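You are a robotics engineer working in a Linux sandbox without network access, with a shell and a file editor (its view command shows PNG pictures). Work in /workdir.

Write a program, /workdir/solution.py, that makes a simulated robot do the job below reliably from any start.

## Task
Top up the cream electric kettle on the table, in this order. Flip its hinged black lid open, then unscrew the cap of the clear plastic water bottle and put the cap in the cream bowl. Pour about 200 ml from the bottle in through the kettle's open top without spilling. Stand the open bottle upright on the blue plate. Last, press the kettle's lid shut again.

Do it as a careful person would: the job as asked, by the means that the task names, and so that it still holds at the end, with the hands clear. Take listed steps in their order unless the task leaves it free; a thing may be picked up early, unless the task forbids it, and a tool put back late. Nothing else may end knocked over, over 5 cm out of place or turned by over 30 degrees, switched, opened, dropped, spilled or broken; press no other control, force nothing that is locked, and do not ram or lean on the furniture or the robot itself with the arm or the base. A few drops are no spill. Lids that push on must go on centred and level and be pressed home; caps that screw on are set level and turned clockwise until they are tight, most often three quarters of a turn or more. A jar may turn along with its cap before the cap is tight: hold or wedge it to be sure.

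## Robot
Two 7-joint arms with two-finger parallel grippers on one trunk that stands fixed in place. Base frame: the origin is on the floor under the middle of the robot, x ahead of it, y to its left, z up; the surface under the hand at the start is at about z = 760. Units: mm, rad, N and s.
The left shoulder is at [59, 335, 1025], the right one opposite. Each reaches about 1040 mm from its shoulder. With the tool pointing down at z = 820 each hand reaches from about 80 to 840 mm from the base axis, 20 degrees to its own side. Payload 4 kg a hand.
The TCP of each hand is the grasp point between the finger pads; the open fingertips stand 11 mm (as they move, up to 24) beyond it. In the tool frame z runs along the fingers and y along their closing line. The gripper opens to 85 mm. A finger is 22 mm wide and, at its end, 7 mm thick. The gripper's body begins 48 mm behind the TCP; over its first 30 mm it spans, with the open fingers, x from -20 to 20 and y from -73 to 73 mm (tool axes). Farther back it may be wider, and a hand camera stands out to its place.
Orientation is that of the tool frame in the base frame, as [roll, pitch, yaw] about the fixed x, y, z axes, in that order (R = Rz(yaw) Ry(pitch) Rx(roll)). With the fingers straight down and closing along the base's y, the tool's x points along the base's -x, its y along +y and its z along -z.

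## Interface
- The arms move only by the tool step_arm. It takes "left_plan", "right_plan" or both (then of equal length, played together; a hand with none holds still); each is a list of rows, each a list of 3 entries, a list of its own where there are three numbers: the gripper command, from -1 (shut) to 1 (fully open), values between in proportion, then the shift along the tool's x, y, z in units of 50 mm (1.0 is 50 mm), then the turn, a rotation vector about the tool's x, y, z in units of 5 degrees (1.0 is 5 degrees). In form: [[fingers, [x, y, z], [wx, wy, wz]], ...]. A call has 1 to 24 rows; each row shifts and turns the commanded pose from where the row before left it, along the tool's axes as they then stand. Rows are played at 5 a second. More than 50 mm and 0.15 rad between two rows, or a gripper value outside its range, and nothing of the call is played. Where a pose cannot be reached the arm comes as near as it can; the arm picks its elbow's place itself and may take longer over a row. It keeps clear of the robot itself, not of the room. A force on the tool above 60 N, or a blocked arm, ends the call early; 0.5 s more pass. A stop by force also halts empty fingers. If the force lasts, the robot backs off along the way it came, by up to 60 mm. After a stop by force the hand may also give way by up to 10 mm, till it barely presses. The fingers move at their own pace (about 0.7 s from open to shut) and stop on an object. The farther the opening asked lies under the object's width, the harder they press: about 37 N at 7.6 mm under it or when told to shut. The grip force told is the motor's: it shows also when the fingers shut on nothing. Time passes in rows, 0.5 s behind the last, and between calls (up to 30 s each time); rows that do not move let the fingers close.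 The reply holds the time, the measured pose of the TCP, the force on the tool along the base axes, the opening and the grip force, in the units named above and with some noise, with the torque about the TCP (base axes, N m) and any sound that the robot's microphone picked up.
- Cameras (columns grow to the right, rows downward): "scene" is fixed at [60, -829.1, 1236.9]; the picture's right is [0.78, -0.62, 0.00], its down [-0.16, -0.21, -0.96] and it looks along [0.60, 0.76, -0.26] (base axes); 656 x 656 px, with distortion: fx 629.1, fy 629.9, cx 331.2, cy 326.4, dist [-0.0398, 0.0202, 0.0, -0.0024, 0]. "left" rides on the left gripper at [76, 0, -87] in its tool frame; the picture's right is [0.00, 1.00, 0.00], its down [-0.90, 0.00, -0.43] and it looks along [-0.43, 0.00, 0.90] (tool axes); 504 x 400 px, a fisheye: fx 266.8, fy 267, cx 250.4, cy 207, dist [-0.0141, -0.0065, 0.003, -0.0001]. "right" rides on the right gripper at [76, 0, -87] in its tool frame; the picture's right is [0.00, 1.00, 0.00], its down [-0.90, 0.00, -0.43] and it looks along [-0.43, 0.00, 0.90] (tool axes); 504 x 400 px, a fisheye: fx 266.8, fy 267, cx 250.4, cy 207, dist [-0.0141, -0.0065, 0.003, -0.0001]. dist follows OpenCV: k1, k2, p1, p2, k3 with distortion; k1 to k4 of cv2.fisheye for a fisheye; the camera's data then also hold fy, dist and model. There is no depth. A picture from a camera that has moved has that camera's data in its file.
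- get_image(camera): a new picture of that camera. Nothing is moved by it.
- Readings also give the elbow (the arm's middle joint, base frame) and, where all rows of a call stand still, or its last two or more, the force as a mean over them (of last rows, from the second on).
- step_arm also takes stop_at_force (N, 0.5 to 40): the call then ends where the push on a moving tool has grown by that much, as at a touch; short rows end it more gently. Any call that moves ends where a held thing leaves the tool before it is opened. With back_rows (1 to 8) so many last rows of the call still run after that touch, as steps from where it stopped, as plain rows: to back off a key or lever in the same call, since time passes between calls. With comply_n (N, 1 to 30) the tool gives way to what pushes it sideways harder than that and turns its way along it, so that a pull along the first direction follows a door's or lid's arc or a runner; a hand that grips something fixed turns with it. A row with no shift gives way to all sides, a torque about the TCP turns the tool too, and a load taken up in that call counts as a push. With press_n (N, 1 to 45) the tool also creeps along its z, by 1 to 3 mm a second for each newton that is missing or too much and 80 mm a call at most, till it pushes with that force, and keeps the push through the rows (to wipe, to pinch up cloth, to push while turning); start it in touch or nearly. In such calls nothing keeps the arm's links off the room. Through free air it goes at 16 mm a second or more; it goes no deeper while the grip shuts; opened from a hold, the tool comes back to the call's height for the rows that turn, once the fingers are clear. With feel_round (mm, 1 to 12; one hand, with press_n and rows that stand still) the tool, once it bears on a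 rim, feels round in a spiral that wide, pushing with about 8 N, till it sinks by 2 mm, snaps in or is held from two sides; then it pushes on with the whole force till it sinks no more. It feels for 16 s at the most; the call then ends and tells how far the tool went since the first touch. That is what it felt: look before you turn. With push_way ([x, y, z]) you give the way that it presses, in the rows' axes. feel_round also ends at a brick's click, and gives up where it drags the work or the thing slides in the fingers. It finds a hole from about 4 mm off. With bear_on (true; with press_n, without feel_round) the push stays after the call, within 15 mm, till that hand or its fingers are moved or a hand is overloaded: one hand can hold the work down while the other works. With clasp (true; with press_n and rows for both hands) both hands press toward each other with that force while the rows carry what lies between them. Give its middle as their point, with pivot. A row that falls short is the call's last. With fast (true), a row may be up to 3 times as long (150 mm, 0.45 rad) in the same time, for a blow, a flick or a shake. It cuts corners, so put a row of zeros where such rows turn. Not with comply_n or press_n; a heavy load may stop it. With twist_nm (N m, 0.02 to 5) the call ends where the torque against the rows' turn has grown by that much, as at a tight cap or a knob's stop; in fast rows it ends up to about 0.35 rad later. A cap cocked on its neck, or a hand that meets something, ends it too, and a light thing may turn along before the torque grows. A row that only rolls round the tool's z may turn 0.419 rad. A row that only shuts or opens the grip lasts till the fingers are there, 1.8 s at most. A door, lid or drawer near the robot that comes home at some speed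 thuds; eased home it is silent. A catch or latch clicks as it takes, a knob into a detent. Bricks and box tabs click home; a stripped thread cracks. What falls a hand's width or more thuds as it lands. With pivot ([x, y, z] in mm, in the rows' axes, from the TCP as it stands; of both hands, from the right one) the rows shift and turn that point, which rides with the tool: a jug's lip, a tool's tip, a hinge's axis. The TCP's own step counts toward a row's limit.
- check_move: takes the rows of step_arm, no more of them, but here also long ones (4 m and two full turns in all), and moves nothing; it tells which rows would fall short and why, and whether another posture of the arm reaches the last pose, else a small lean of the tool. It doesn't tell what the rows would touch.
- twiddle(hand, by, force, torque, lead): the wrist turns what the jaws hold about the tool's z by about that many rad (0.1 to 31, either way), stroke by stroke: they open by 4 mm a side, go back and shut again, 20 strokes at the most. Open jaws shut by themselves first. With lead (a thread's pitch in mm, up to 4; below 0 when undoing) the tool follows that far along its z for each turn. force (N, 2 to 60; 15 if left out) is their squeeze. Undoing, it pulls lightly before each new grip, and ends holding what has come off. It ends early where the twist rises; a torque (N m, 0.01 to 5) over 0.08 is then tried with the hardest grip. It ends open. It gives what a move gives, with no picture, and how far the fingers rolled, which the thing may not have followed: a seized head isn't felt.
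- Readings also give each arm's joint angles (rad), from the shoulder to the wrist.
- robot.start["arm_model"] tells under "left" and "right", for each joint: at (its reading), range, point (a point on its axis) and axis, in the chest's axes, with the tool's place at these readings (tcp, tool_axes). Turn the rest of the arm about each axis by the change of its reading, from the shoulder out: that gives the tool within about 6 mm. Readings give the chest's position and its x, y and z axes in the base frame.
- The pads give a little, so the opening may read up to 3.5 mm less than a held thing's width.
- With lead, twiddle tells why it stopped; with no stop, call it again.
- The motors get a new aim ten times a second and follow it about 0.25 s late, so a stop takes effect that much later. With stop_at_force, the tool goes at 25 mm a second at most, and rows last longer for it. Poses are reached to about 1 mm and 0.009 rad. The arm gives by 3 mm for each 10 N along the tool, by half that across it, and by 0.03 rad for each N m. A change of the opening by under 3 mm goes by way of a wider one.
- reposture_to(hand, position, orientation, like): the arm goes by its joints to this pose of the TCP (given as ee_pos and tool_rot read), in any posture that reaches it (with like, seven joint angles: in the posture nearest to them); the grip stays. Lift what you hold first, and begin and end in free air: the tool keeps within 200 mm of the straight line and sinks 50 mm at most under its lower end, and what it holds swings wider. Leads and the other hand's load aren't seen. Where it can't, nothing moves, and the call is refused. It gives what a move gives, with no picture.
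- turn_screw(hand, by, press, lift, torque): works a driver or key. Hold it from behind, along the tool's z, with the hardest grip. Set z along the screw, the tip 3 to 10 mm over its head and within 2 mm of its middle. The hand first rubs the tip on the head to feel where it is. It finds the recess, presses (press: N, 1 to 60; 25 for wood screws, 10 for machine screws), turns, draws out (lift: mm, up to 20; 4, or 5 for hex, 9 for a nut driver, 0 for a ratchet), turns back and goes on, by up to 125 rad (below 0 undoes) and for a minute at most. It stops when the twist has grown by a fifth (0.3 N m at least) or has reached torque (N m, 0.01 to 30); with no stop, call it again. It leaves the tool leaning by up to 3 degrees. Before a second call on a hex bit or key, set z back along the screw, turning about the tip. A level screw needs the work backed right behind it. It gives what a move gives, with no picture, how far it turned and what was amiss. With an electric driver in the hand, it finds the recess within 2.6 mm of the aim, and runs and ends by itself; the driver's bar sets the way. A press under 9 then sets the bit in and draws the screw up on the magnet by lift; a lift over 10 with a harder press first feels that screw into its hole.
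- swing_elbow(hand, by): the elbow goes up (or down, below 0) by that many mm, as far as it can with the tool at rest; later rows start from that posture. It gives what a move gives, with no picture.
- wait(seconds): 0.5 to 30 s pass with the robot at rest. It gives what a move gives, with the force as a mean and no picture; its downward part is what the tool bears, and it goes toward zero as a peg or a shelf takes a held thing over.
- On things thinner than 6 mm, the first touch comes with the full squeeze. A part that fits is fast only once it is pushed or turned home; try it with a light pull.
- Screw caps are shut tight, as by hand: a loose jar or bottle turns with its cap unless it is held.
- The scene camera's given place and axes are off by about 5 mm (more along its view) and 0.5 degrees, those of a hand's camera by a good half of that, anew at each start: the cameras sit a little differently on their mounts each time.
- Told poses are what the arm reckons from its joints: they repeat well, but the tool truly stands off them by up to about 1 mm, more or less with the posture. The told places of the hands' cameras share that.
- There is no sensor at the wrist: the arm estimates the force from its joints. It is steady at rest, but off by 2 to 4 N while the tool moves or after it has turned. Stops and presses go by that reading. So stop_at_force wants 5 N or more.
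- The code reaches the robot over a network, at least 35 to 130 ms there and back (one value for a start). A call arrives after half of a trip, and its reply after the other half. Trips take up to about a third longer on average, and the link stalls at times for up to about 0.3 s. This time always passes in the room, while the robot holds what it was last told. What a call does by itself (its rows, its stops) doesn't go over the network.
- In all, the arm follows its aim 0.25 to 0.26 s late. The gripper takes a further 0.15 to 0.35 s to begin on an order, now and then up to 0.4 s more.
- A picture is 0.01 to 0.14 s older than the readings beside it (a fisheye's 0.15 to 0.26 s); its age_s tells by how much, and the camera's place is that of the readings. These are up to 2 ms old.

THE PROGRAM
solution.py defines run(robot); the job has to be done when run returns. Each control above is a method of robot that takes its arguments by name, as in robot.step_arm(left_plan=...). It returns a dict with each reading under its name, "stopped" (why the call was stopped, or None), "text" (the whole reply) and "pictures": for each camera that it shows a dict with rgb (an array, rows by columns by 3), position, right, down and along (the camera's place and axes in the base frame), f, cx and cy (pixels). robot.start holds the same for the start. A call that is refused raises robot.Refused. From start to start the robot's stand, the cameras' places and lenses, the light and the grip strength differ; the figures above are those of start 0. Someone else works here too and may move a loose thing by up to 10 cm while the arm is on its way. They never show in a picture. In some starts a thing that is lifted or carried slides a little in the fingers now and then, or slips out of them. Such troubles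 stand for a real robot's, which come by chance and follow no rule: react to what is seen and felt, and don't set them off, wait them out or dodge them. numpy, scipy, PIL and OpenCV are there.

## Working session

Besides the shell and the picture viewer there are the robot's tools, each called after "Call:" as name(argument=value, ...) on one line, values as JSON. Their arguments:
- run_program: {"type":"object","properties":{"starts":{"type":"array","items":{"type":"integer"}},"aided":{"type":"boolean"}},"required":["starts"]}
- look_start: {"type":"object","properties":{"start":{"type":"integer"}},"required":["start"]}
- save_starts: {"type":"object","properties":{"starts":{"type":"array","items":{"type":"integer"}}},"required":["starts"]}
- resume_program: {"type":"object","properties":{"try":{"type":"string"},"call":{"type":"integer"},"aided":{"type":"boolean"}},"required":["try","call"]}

Start 0 reads:
t: 0.0
left_ee_pos: [320.0, 564.5, 1166.1]
left_tool_rot: [3.141, 0.0, -3.141]
left_wrist_force: [0.0, 0.0, 0.0]
left_wrist_torque: [0.0, 0.0, 0.0]
left_finger_gap: 85.2
left_grip_force: 0.0
left_joint angles: [-0.234, 0.086, 0.569, 1.396, -0.045, 1.674, -2.344]
left_elbow: [96.9, 344.8, 1443.8]
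right_ee_pos: [354.4, -126.4, 1166.1]
right_tool_rot: [-3.14, 0.002, 3.141]
right_wrist_force: [0.0, 0.0, 0.0]
right_wrist_torque: [0.0, 0.0, 0.0]
right_finger_gap: 85.2
right_grip_force: 0.0
right_joint angles: [0.567, 0.108, -0.042, 1.36, 0.005, 1.674, 2.534]
right_elbow: [101.0, -309.9, 1442.9]
chest position: [-0.0, -0.0, 1024.7]
chest axes: [[1.0, 0.0004, 0.0], [-0.0004, 1.0, 0.0], [0.0, 0.0, 1.0]]
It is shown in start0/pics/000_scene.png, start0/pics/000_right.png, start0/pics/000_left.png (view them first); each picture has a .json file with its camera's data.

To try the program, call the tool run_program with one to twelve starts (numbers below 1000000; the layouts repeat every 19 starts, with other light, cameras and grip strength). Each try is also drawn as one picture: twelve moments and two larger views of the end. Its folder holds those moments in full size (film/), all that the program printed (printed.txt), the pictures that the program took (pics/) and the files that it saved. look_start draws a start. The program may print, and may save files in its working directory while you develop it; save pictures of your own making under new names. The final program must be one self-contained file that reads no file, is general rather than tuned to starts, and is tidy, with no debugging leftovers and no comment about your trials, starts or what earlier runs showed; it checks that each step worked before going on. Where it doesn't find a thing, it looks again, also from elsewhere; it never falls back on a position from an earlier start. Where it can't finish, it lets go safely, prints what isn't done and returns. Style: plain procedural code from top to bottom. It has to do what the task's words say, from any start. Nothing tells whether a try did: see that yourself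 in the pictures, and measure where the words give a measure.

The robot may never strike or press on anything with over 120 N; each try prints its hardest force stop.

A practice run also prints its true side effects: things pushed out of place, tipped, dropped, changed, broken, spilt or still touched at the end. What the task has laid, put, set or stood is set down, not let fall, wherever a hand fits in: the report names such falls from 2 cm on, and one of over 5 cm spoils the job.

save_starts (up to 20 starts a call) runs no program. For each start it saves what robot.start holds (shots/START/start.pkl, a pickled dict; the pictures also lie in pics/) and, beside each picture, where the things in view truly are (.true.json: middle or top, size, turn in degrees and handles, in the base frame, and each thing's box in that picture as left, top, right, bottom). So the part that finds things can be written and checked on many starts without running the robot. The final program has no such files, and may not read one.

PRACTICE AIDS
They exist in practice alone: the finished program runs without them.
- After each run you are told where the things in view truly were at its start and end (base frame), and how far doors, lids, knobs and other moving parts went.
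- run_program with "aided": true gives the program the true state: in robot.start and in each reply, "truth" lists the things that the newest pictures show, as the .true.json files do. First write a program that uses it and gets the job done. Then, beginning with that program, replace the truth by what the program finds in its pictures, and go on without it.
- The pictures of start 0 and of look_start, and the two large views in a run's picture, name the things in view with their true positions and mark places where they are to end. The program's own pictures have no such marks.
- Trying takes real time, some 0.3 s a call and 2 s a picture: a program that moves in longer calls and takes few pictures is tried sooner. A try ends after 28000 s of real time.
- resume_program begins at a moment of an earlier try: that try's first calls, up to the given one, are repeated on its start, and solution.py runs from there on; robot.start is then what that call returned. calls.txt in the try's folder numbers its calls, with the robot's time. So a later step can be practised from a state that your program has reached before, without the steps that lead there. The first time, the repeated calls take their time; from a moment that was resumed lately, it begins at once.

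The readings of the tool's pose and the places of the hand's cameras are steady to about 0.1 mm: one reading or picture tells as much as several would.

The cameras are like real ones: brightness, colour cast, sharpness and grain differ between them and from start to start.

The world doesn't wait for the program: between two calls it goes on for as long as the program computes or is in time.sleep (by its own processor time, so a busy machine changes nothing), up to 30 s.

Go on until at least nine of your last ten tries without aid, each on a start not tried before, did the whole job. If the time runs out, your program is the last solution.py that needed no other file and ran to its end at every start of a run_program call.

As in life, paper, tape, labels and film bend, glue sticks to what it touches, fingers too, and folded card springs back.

```bash
cd /workdir; ls -laR . | head -50; cat start0/pics/*.json; nproc; free -g; python3 -c "import sys,cv2,scipy,numpy;print(sys.version,cv2.__version__,scipy.__version__,numpy.__version__)"; pip list 2>/dev/null
```

```text
.:
total 16
drwxr-xr-x  4 agent agent 4096 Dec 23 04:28 .
drwxr-xr-x 22 root  root  4096 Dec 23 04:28 ..
drwxr-xr-x  2 agent agent 4096 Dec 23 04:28 pics
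drwxr-xr-x  3 agent agent 4096 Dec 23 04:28 start0

./pics:
total 8
drwxr-xr-x 2 agent agent 4096 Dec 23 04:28 .
drwxr-xr-x 4 agent agent 4096 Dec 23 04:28 ..

./start0:
total 12
drwxr-xr-x 3 agent agent 4096 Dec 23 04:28 .
drwxr-xr-x 4 agent agent 4096 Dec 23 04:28 ..
drwxr-xr-x 2 agent agent 4096 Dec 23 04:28 pics

./start0/pics:
total 1040
drwxr-xr-x 2 agent agent   4096 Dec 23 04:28 .
drwxr-xr-x 3 agent agent   4096 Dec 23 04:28 ..
-rw-r--r-- 1 agent agent    269 Jan  1  1970 000_left.json
-rw-r--r-- 1 agent agent 282059 Jan  1  1970 000_left.png
-rw-r--r-- 1 agent agent    273 Jan  1  1970 000_right.json
-rw-r--r-- 1 agent agent 247541 Jan  1  1970 000_right.png
-rw-r--r-- 1 agent agent    272 Jan  1  1970 000_scene.json
-rw-r--r-- 1 agent agent 511193 Jan  1  1970 000_scene.png
{"position": [244.0, 564.0, 1252.4], "right": [-0.0005, 1.0, -0.0001], "down": [0.9024, 0.0005, 0.431], "along": [0.431, 0.0001, -0.9024], "f": 266.8, "cx": 250.4, "cy": 207.0, "fy": 267.0, "dist": [-0.0141, -0.0065, 0.003, -0.0001], "model": "fisheye", "age_s": 0.231}{"position": [278.1, -126.7, 1253.0], "right": [-0.0011, 1.0, -0.0014], "down": [0.9021, 0.0015, 0.4315], "along": [0.4315, -0.0008, -0.9021], "f": 266.8, "cx": 250.4, "cy": 207.0, "fy": 267.0, "dist": [-0.0141, -0.0065, 0.003, -0.0001], "model": "fisheye", "age_s": 0.209}{"position": [60.0, -829.1, 1236.9], "right": [0.7847, -0.6199, 0.0], "down": [-0.1642, -0.2079, -0.9643], "along": [0.5977, 0.7566, -0.2649], "f": 629.1, "cx": 331.2, "cy": 326.4, "fy": 629.9, "dist": [-0.0398, 0.0202, 0.0, -0.0024, 0], "model": "radial", "age_s": 0.065}2
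               total        used        free      shared  buff/cache   available
Mem:               3           0           3           0           0           3
Swap:              0           0           0
3.13.15 (main, Aug  5 2026, 12:25:43) [GCC 15.3.0] 4.12.0 1.16.1 2.3.5
```

View /workdir/start0/pics/000_scene.png

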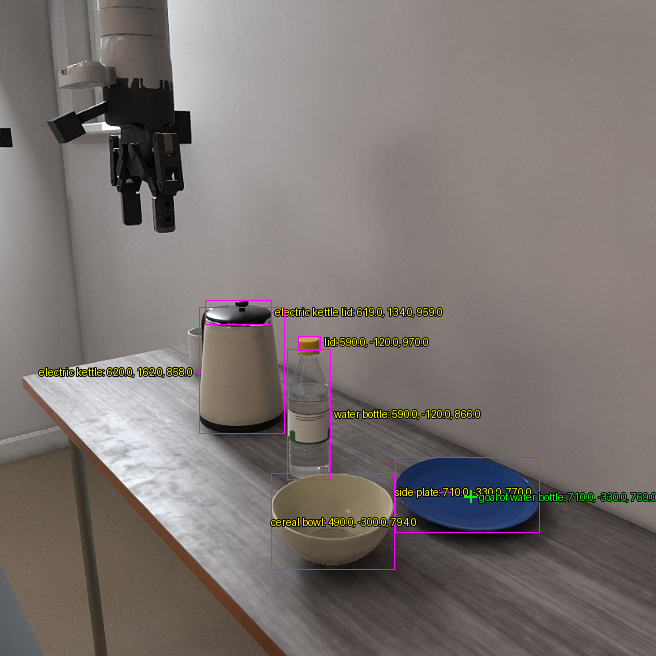

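View /workdir/start0/pics/000_right.png

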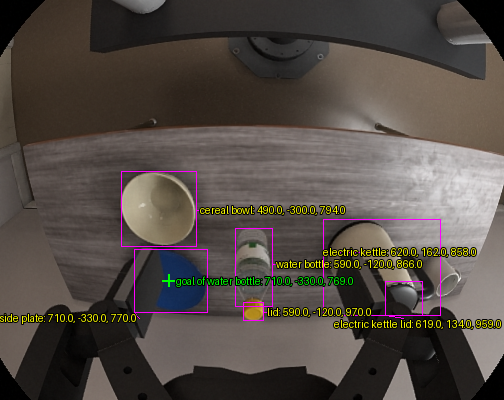

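View /workdir/start0/pics/000_left.png

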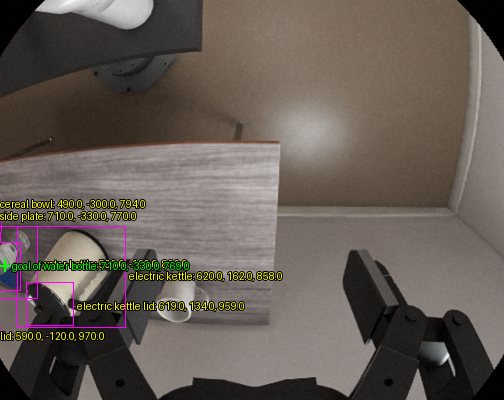

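Call:
save_starts(starts=[0,1,2,3,4,5,6,7,8,9,10,11,12,13,14,15,16,17,18])

```text
shots/0: start.pkl, pics/000_scene.true.json, pics/000_right.true.json, pics/000_left.true.json
shots/1: start.pkl, pics/000_scene.true.json, pics/000_right.true.json, pics/000_left.true.json
shots/2: start.pkl, pics/000_scene.true.json, pics/000_right.true.json, pics/000_left.true.json
shots/3: start.pkl, pics/000_scene.true.json, pics/000_right.true.json, pics/000_left.true.json
shots/4: start.pkl, pics/000_scene.true.json, pics/000_right.true.json, pics/000_left.true.json
shots/5: start.pkl, pics/000_scene.true.json, pics/000_right.true.json, pics/000_left.true.json
shots/6: start.pkl, pics/000_scene.true.json, pics/000_right.true.json, pics/000_left.true.json
shots/7: start.pkl, pics/000_scene.true.json, pics/000_right.true.json, pics/000_left.true.json
shots/8: start.pkl, pics/000_scene.true.json, pics/000_right.true.json, pics/000_left.true.json
shots/9: start.pkl, pics/000_scene.true.json, pics/000_right.true.json, pics/000_left.true.json
shots/10: start.pkl, pics/000_scene.true.json, pics/000_right.true.json, pics/000_left.true.json
shots/11: start.pkl, pics/000_scene.true.json, pics/000_right.true.json, pics/000_left.true.json
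shots/12: start.pkl, pics/000_scene.true.json, pics/000_right.true.json, pics/000_left.true.json
shots/13: start.pkl, pics/000_scene.true.json, pics/000_right.true.json, pics/000_left.true.json
shots/14: start.pkl, pics/000_scene.true.json, pics/000_right.true.json, pics/000_left.true.json
shots/15: start.pkl, pics/000_scene.true.json, pics/000_right.true.json, pics/000_left.true.json
shots/16: start.pkl, pics/000_scene.true.json, pics/000_right.true.json, pics/000_left.true.json
shots/17: start.pkl, pics/000_scene.true.json, pics/000_right.true.json, pics/000_left.true.json
shots/18: start.pkl, pics/000_scene.true.json, pics/000_right.true.json, pics/000_left.true.json
```

```bash
cd /workdir; ls shots/0 shots/0/pics; cat shots/0/pics/000_scene.true.json; echo; python3 -c "
import pickle
s=pickle.load(open('shots/0/start.pkl','rb'))
for k,v in s.items():
    if k=='pictures':
        for c,p in v.items(): print(c,{a:(b if a!='rgb' else b.shape) for a,b in p.items()})
    else: print(k,repr(v))
"
```

```text
shots/0:
pics
start.pkl

shots/0/pics:
000_left.json
000_left.png
000_left.true.json
000_right.json
000_right.png
000_right.true.json
000_scene.json
000_scene.png
000_scene.true.json
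{"time_s": 0.0, "things": [{"name": "electric kettle lid", "centre": [619.0, 134.0, 959.0], "handles": [[620.0, 117.0, 982.0]], "moves": "turns", "axis": [-1.0, 0.0, 0.0], "pivot": [620.0, 192.0, 959.0], "now": -0.0, "shut_open": [0.0, 82.0], "box": [205, 300, 271, 324]}, {"name": "water bottle", "centre": [590.0, -120.0, 866.0], "size": [64.0, 64.0, 213.0], "yaw": 90.0, "tilt": 0, "foot_top_z": [760.0, 973.0], "box": [287, 349, 330, 479]}, {"name": "electric kettle", "centre": [620.0, 162.0, 858.0], "size": [219.0, 156.0, 196.0], "yaw": 90.0, "tilt": 0, "foot_top_z": [760.0, 956.0], "handles": [[620.0, 255.0, 873.0]], "box": [199, 307, 284, 433]}, {"name": "side plate", "centre": [710.0, -330.0, 770.0], "size": [200.0, 197.0, 20.0], "yaw": 90.0, "tilt": 0, "foot_top_z": [760.0, 780.0], "box": [395, 457, 539, 532]}, {"name": "lid", "centre": [590.0, -120.0, 970.0], "size": [32.0, 32.0, 13.0], "yaw": 90.0, "tilt": 0, "foot_top_z": [963.0, 976.0], "box": [298, 336, 320, 350]}, {"name": "cereal bowl", "centre": [490.0, -300.0, 794.0], "size": [150.0, 148.0, 68.0], "yaw": 90.0, "tilt": 0, "foot_top_z": [760.0, 828.0], "box": [271, 473, 394, 569]}]}
stopped None
text 't: 0.0\nleft_ee_pos: [320.0, 564.5, 1166.1]\nleft_tool_rot: [3.141, 0.0, -3.141]\nleft_wrist_force: [0.0, 0.0, 0.0]\nleft_wrist_torque: [0.0, 0.0, 0.0]\nleft_finger_gap: 85.2\nleft_grip_force: 0.0\nleft_joint angles: [-0.234, 0.086, 0.569, 1.396, -0.045, 1.674, -2.344]\nleft_elbow: [96.9, 344.8, 1443.8]\nright_ee_pos: [354.4, -126.4, 1166.1]\nright_tool_rot: [-3.14, 0.002, 3.141]\nright_wrist_force: [0.0, 0.0, 0.0]\nright_wrist_torque: [0.0, 0.0, 0.0]\nright_finger_gap: 85.2\nright_grip_force: 0.0\nright_joint angles: [0.567, 0.108, -0.042, 1.36, 0.005, 1.674, 2.534]\nright_elbow: [101.0, -309.9, 1442.9]\nchest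 position: [-0.0, -0.0, 1024.7]\nchest axes: [[1.0, 0.0004, 0.0], [-0.0004, 1.0, 0.0], [0.0, 0.0, 1.0]]'
t 0.0
left_ee_pos [320.0, 564.5, 1166.1]
left_tool_rot [3.141, 0.0, -3.141]
left_wrist_force [0.0, 0.0, 0.0]
left_wrist_torque [0.0, 0.0, 0.0]
left_finger_gap 85.2
left_grip_force 0.0
left_joint angles [-0.234, 0.086, 0.569, 1.396, -0.045, 1.674, -2.344]
left_elbow [96.9, 344.8, 1443.8]
right_ee_pos [354.4, -126.4, 1166.1]
right_tool_rot [-3.14, 0.002, 3.141]
right_wrist_force [0.0, 0.0, 0.0]
right_wrist_torque [0.0, 0.0, 0.0]
right_finger_gap 85.2
right_grip_force 0.0
right_joint angles [0.567, 0.108, -0.042, 1.36, 0.005, 1.674, 2.534]
right_elbow [101.0, -309.9, 1442.9]
chest position [-0.0, -0.0, 1024.7]
chest axes [[1.0, 0.0004, 0.0], [-0.0004, 1.0, 0.0], [0.0, 0.0, 1.0]]
scene {'position': array([  60. , -829.1, 1236.9]), 'right': array([ 0.7847, -0.6199,  0.    ]), 'down': array([-0.1642, -0.2079, -0.9643]), 'along': array([ 0.5977,  0.7566, -0.2649]), 'f': 629.1, 'cx': 331.2, 'cy': 326.4, 'fy': 629.9, 'dist': array([-0.0398,  0.0202,  0.    , -0.0024,  0.    ]), 'model': 'radial', 'age_s': 0.065, 'rgb': (656, 656, 3)}
right {'position': array([ 278.1, -126.7, 1253. ]), 'right': array([-0.0011,  1.    , -0.0014]), 'down': array([0.9021, 0.0015, 0.4315]), 'along': array([ 4.315e-01, -8.000e-04, -9.021e-01]), 'f': 266.8, 'cx': 250.4, 'cy': 207.0, 'fy': 267.0, 'dist': array([-0.0141, -0.0065,  0.003 , -0.0001]), 'model': 'fisheye', 'age_s': 0.209, 'rgb': (400, 504, 3)}
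left {'position': array([ 244. ,  564. , 1252.4]), 'right': array([-5.e-04,  1.e+00, -1.e-04]), 'down': array([9.024e-01, 5.000e-04, 4.310e-01]), 'along': array([ 4.310e-01,  1.000e-04, -9.024e-01]), 'f': 266.8, 'cx': 250.4, 'cy': 207.0, 'fy': 267.0, 'dist': array([-0.0141, -0.0065,  0.003 , -0.0001]), 'model': 'fisheye', 'age_s': 0.231, 'rgb': (400, 504, 3)}
arm_model {'left': {'at': [-0.23405, 0.08517, 0.56933, 1.39626, -0.04608, 1.67307, -2.34468], 'range': [[-3.05433, 3.05433], [-2.19911, 2.19911], [-3.05433, 3.05433], [0.03491, 2.53073], [-3.05433, 3.05433], [-2.04204, 2.04204], [-3.05433, 3.05433]], 'point': [[60.0, 330.0, -128.4], [58.8, 335.2, 0.0], [74.7, 345.6, 209.6], [96.7, 345.3, 418.9], [246.1, 489.2, 440.0], [319.9, 564.4, 450.9], [320.1, 564.3, 283.4]], 'axis': [[0.0, 0.0, -1.0], [-0.2319, 0.9727, 0.0], [0.0827, 0.0197, 0.9964], [-0.7177, 0.6948, 0.0458], [0.6952, 0.7114, 0.1025], [-0.7152, 0.6989, -0.0001], [0.0003, 0.0002, -1.0]], 'slides': [False, False, False, False, False, False, False], 'tcp': [320.1, 564.3, 141.4], 'tool_axes': [[-1.0, 0.0, -0.0003], [0.0, 1.0, 0.0002], [0.0003, 0.0002, -1.0]]}, 'right': {'at': [0.56653, 0.10873, -0.04154, 1.35891, 0.00576, 1.67377, 2.53474], 'range': [[-3.05433, 3.05433], [-2.19911, 2.19911], [-3.05433, 3.05433], [0.03491, 2.53073], [-3.05433, 3.05433], [-2.04204, 2.04204], [-3.05433, 3.05433]], 'point': [[60.0, -330.0, -128.4], [62.9, -334.5, 0.0], [85.6, -327.7, 209.1], [101.2, -310.2, 418.3], [267.8, -186.6, 439.8], [354.2, -126.3, 450.7], [354.3, -126.3, 283.2]], 'axis': [[0.0, 0.0, 1.0], [-0.5368, 0.8437, 0.0], [-0.0916, -0.0583, -0.9941], [-0.5711, 0.8208, 0.0045], [-0.8167, -0.5677, -0.103], [-0.5707, 0.8212, -0.0013], [-0.0009, 0.0009, 1.0]], 'slides': [False, False, False, False, False, False, False], 'tcp':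 [354.4, -126.5, 141.2], 'tool_axes': [[-1.0, -0.0004, -0.0009], [-0.0004, 1.0, -0.0009], [0.0009, -0.0009, -1.0]]}}
```

```bash
cd /workdir; python3 -c "
import pickle,numpy as np,cv2
ims=[]
for i in range(19):
    s=pickle.load(open(f'shots/{i}/start.pkl','rb'))
    im=s['pictures']['scene']['rgb'][:,:,::-1].copy()
    cv2.putText(im,str(i),(10,30),0,1,(0,255,255),2)
    ims.append(im)
    print(i,im.shape,list(s['pictures']),s['pictures']['scene']['position'],s['left_ee_pos'],s['right_ee_pos'])
for k in range(0,19,6):
    g=ims[k:k+6]
    g=[cv2.resize(x,(656,656)) for x in g]
    while len(g)<6:g.append(np.zeros_like(g[0]))
    cv2.imwrite(f'pics/m{k}.png',np.vstack([np.hstack(g[:3]),np.hstack(g[3:])]))
"
```

```text
0 (656, 656, 3) ['scene', 'right', 'left'] [  60.  -829.1 1236.9] [320.0, 564.5, 1166.1] [354.4, -126.4, 1166.1]
1 (656, 656, 3) ['scene', 'right', 'left'] [ 201.8 -854.9 1244.5] [297.7, 586.2, 1166.2] [363.6, -96.1, 1165.9]
2 (656, 656, 3) ['scene', 'right', 'left'] [ 683.3 -897.8 1287.1] [300.3, 584.8, 1166.5] [358.0, -117.0, 1192.4]
3 (656, 656, 3) ['scene', 'right', 'left'] [  47.8 -794.  1330.6] [319.6, 564.6, 1200.5] [350.7, -137.5, 1166.5]
4 (656, 656, 3) ['scene', 'right', 'left'] [ -24.8  712.5 1151.4] [319.2, 199.5, 1240.0] [365.5, -88.6, 1165.8]
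5 (656, 656, 3) ['scene', 'right', 'left'] [  126.4 -1188.9  1336.8] [412.1, 203.6, 1166.0] [349.0, -139.0, 1198.3]
6 (656, 656, 3) ['scene', 'right', 'left'] [ 660.8 1029.4 1432.6] [320.4, 564.3, 1195.2] [341.4, -159.8, 1217.0]
7 (656, 656, 3) ['scene', 'right', 'left'] [  -24.9 -1095.8  1474.9] [396.7, 231.5, 1166.4] [352.6, -131.6, 1166.1]
8 (656, 656, 3) ['scene', 'right', 'left'] [ 229.5 -854.4 1285.8] [399.1, 228.9, 1166.3] [347.0, -145.5, 1186.9]
9 (656, 656, 3) ['scene', 'right', 'left'] [ 243.5 -920.6 1181.3] [319.0, 564.8, 1165.9] [349.8, -137.9, 1166.3]
10 (656, 656, 3) ['scene', 'right', 'left'] [ 599.  -918.3 1173.3] [299.8, 585.2, 1166.0] [358.3, -113.4, 1166.1]
11 (656, 656, 3) ['scene', 'right', 'left'] [ 668.7 -906.4 1323.9] [409.0, 210.0, 1166.2] [354.3, -126.4, 1166.2]
12 (656, 656, 3) ['scene', 'right', 'left'] [ 400.7 -909.9 1194.8] [297.5, 586.0, 1165.5] [359.0, -109.3, 1166.0]
13 (656, 656, 3) ['scene', 'right', 'left'] [  82.5 -795.  1224.6] [412.9, 201.0, 1166.2] [361.3, -104.7, 1191.0]
14 (656, 656, 3) ['scene', 'right', 'left'] [ 275.3 -838.6 1371.6] [297.5, 586.6, 1165.8] [343.5, -154.4, 1166.3]
15 (656, 656, 3) ['scene', 'right', 'left'] [ 616.8 1055.8 1441.3] [298.5, 585.3, 1166.2] [351.0, -135.3, 1166.0]
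16 (656, 656, 3) ['scene', 'right', 'left'] [   23.3 -1163.   1350.7] [337.9, 165.6, 1214.6] [363.8, -96.0, 1166.1]
17 (656, 656, 3) ['scene', 'right', 'left'] [  667.2 -1222.5  1482. ] [412.3, 203.2, 1166.4] [348.1, -142.4, 1165.7]
18 (656, 656, 3) ['scene', 'right', 'left'] [ 186.8 -848.6 1241.5] [299.8, 584.9, 1165.8] [351.6, -135.6, 1166.0]
```

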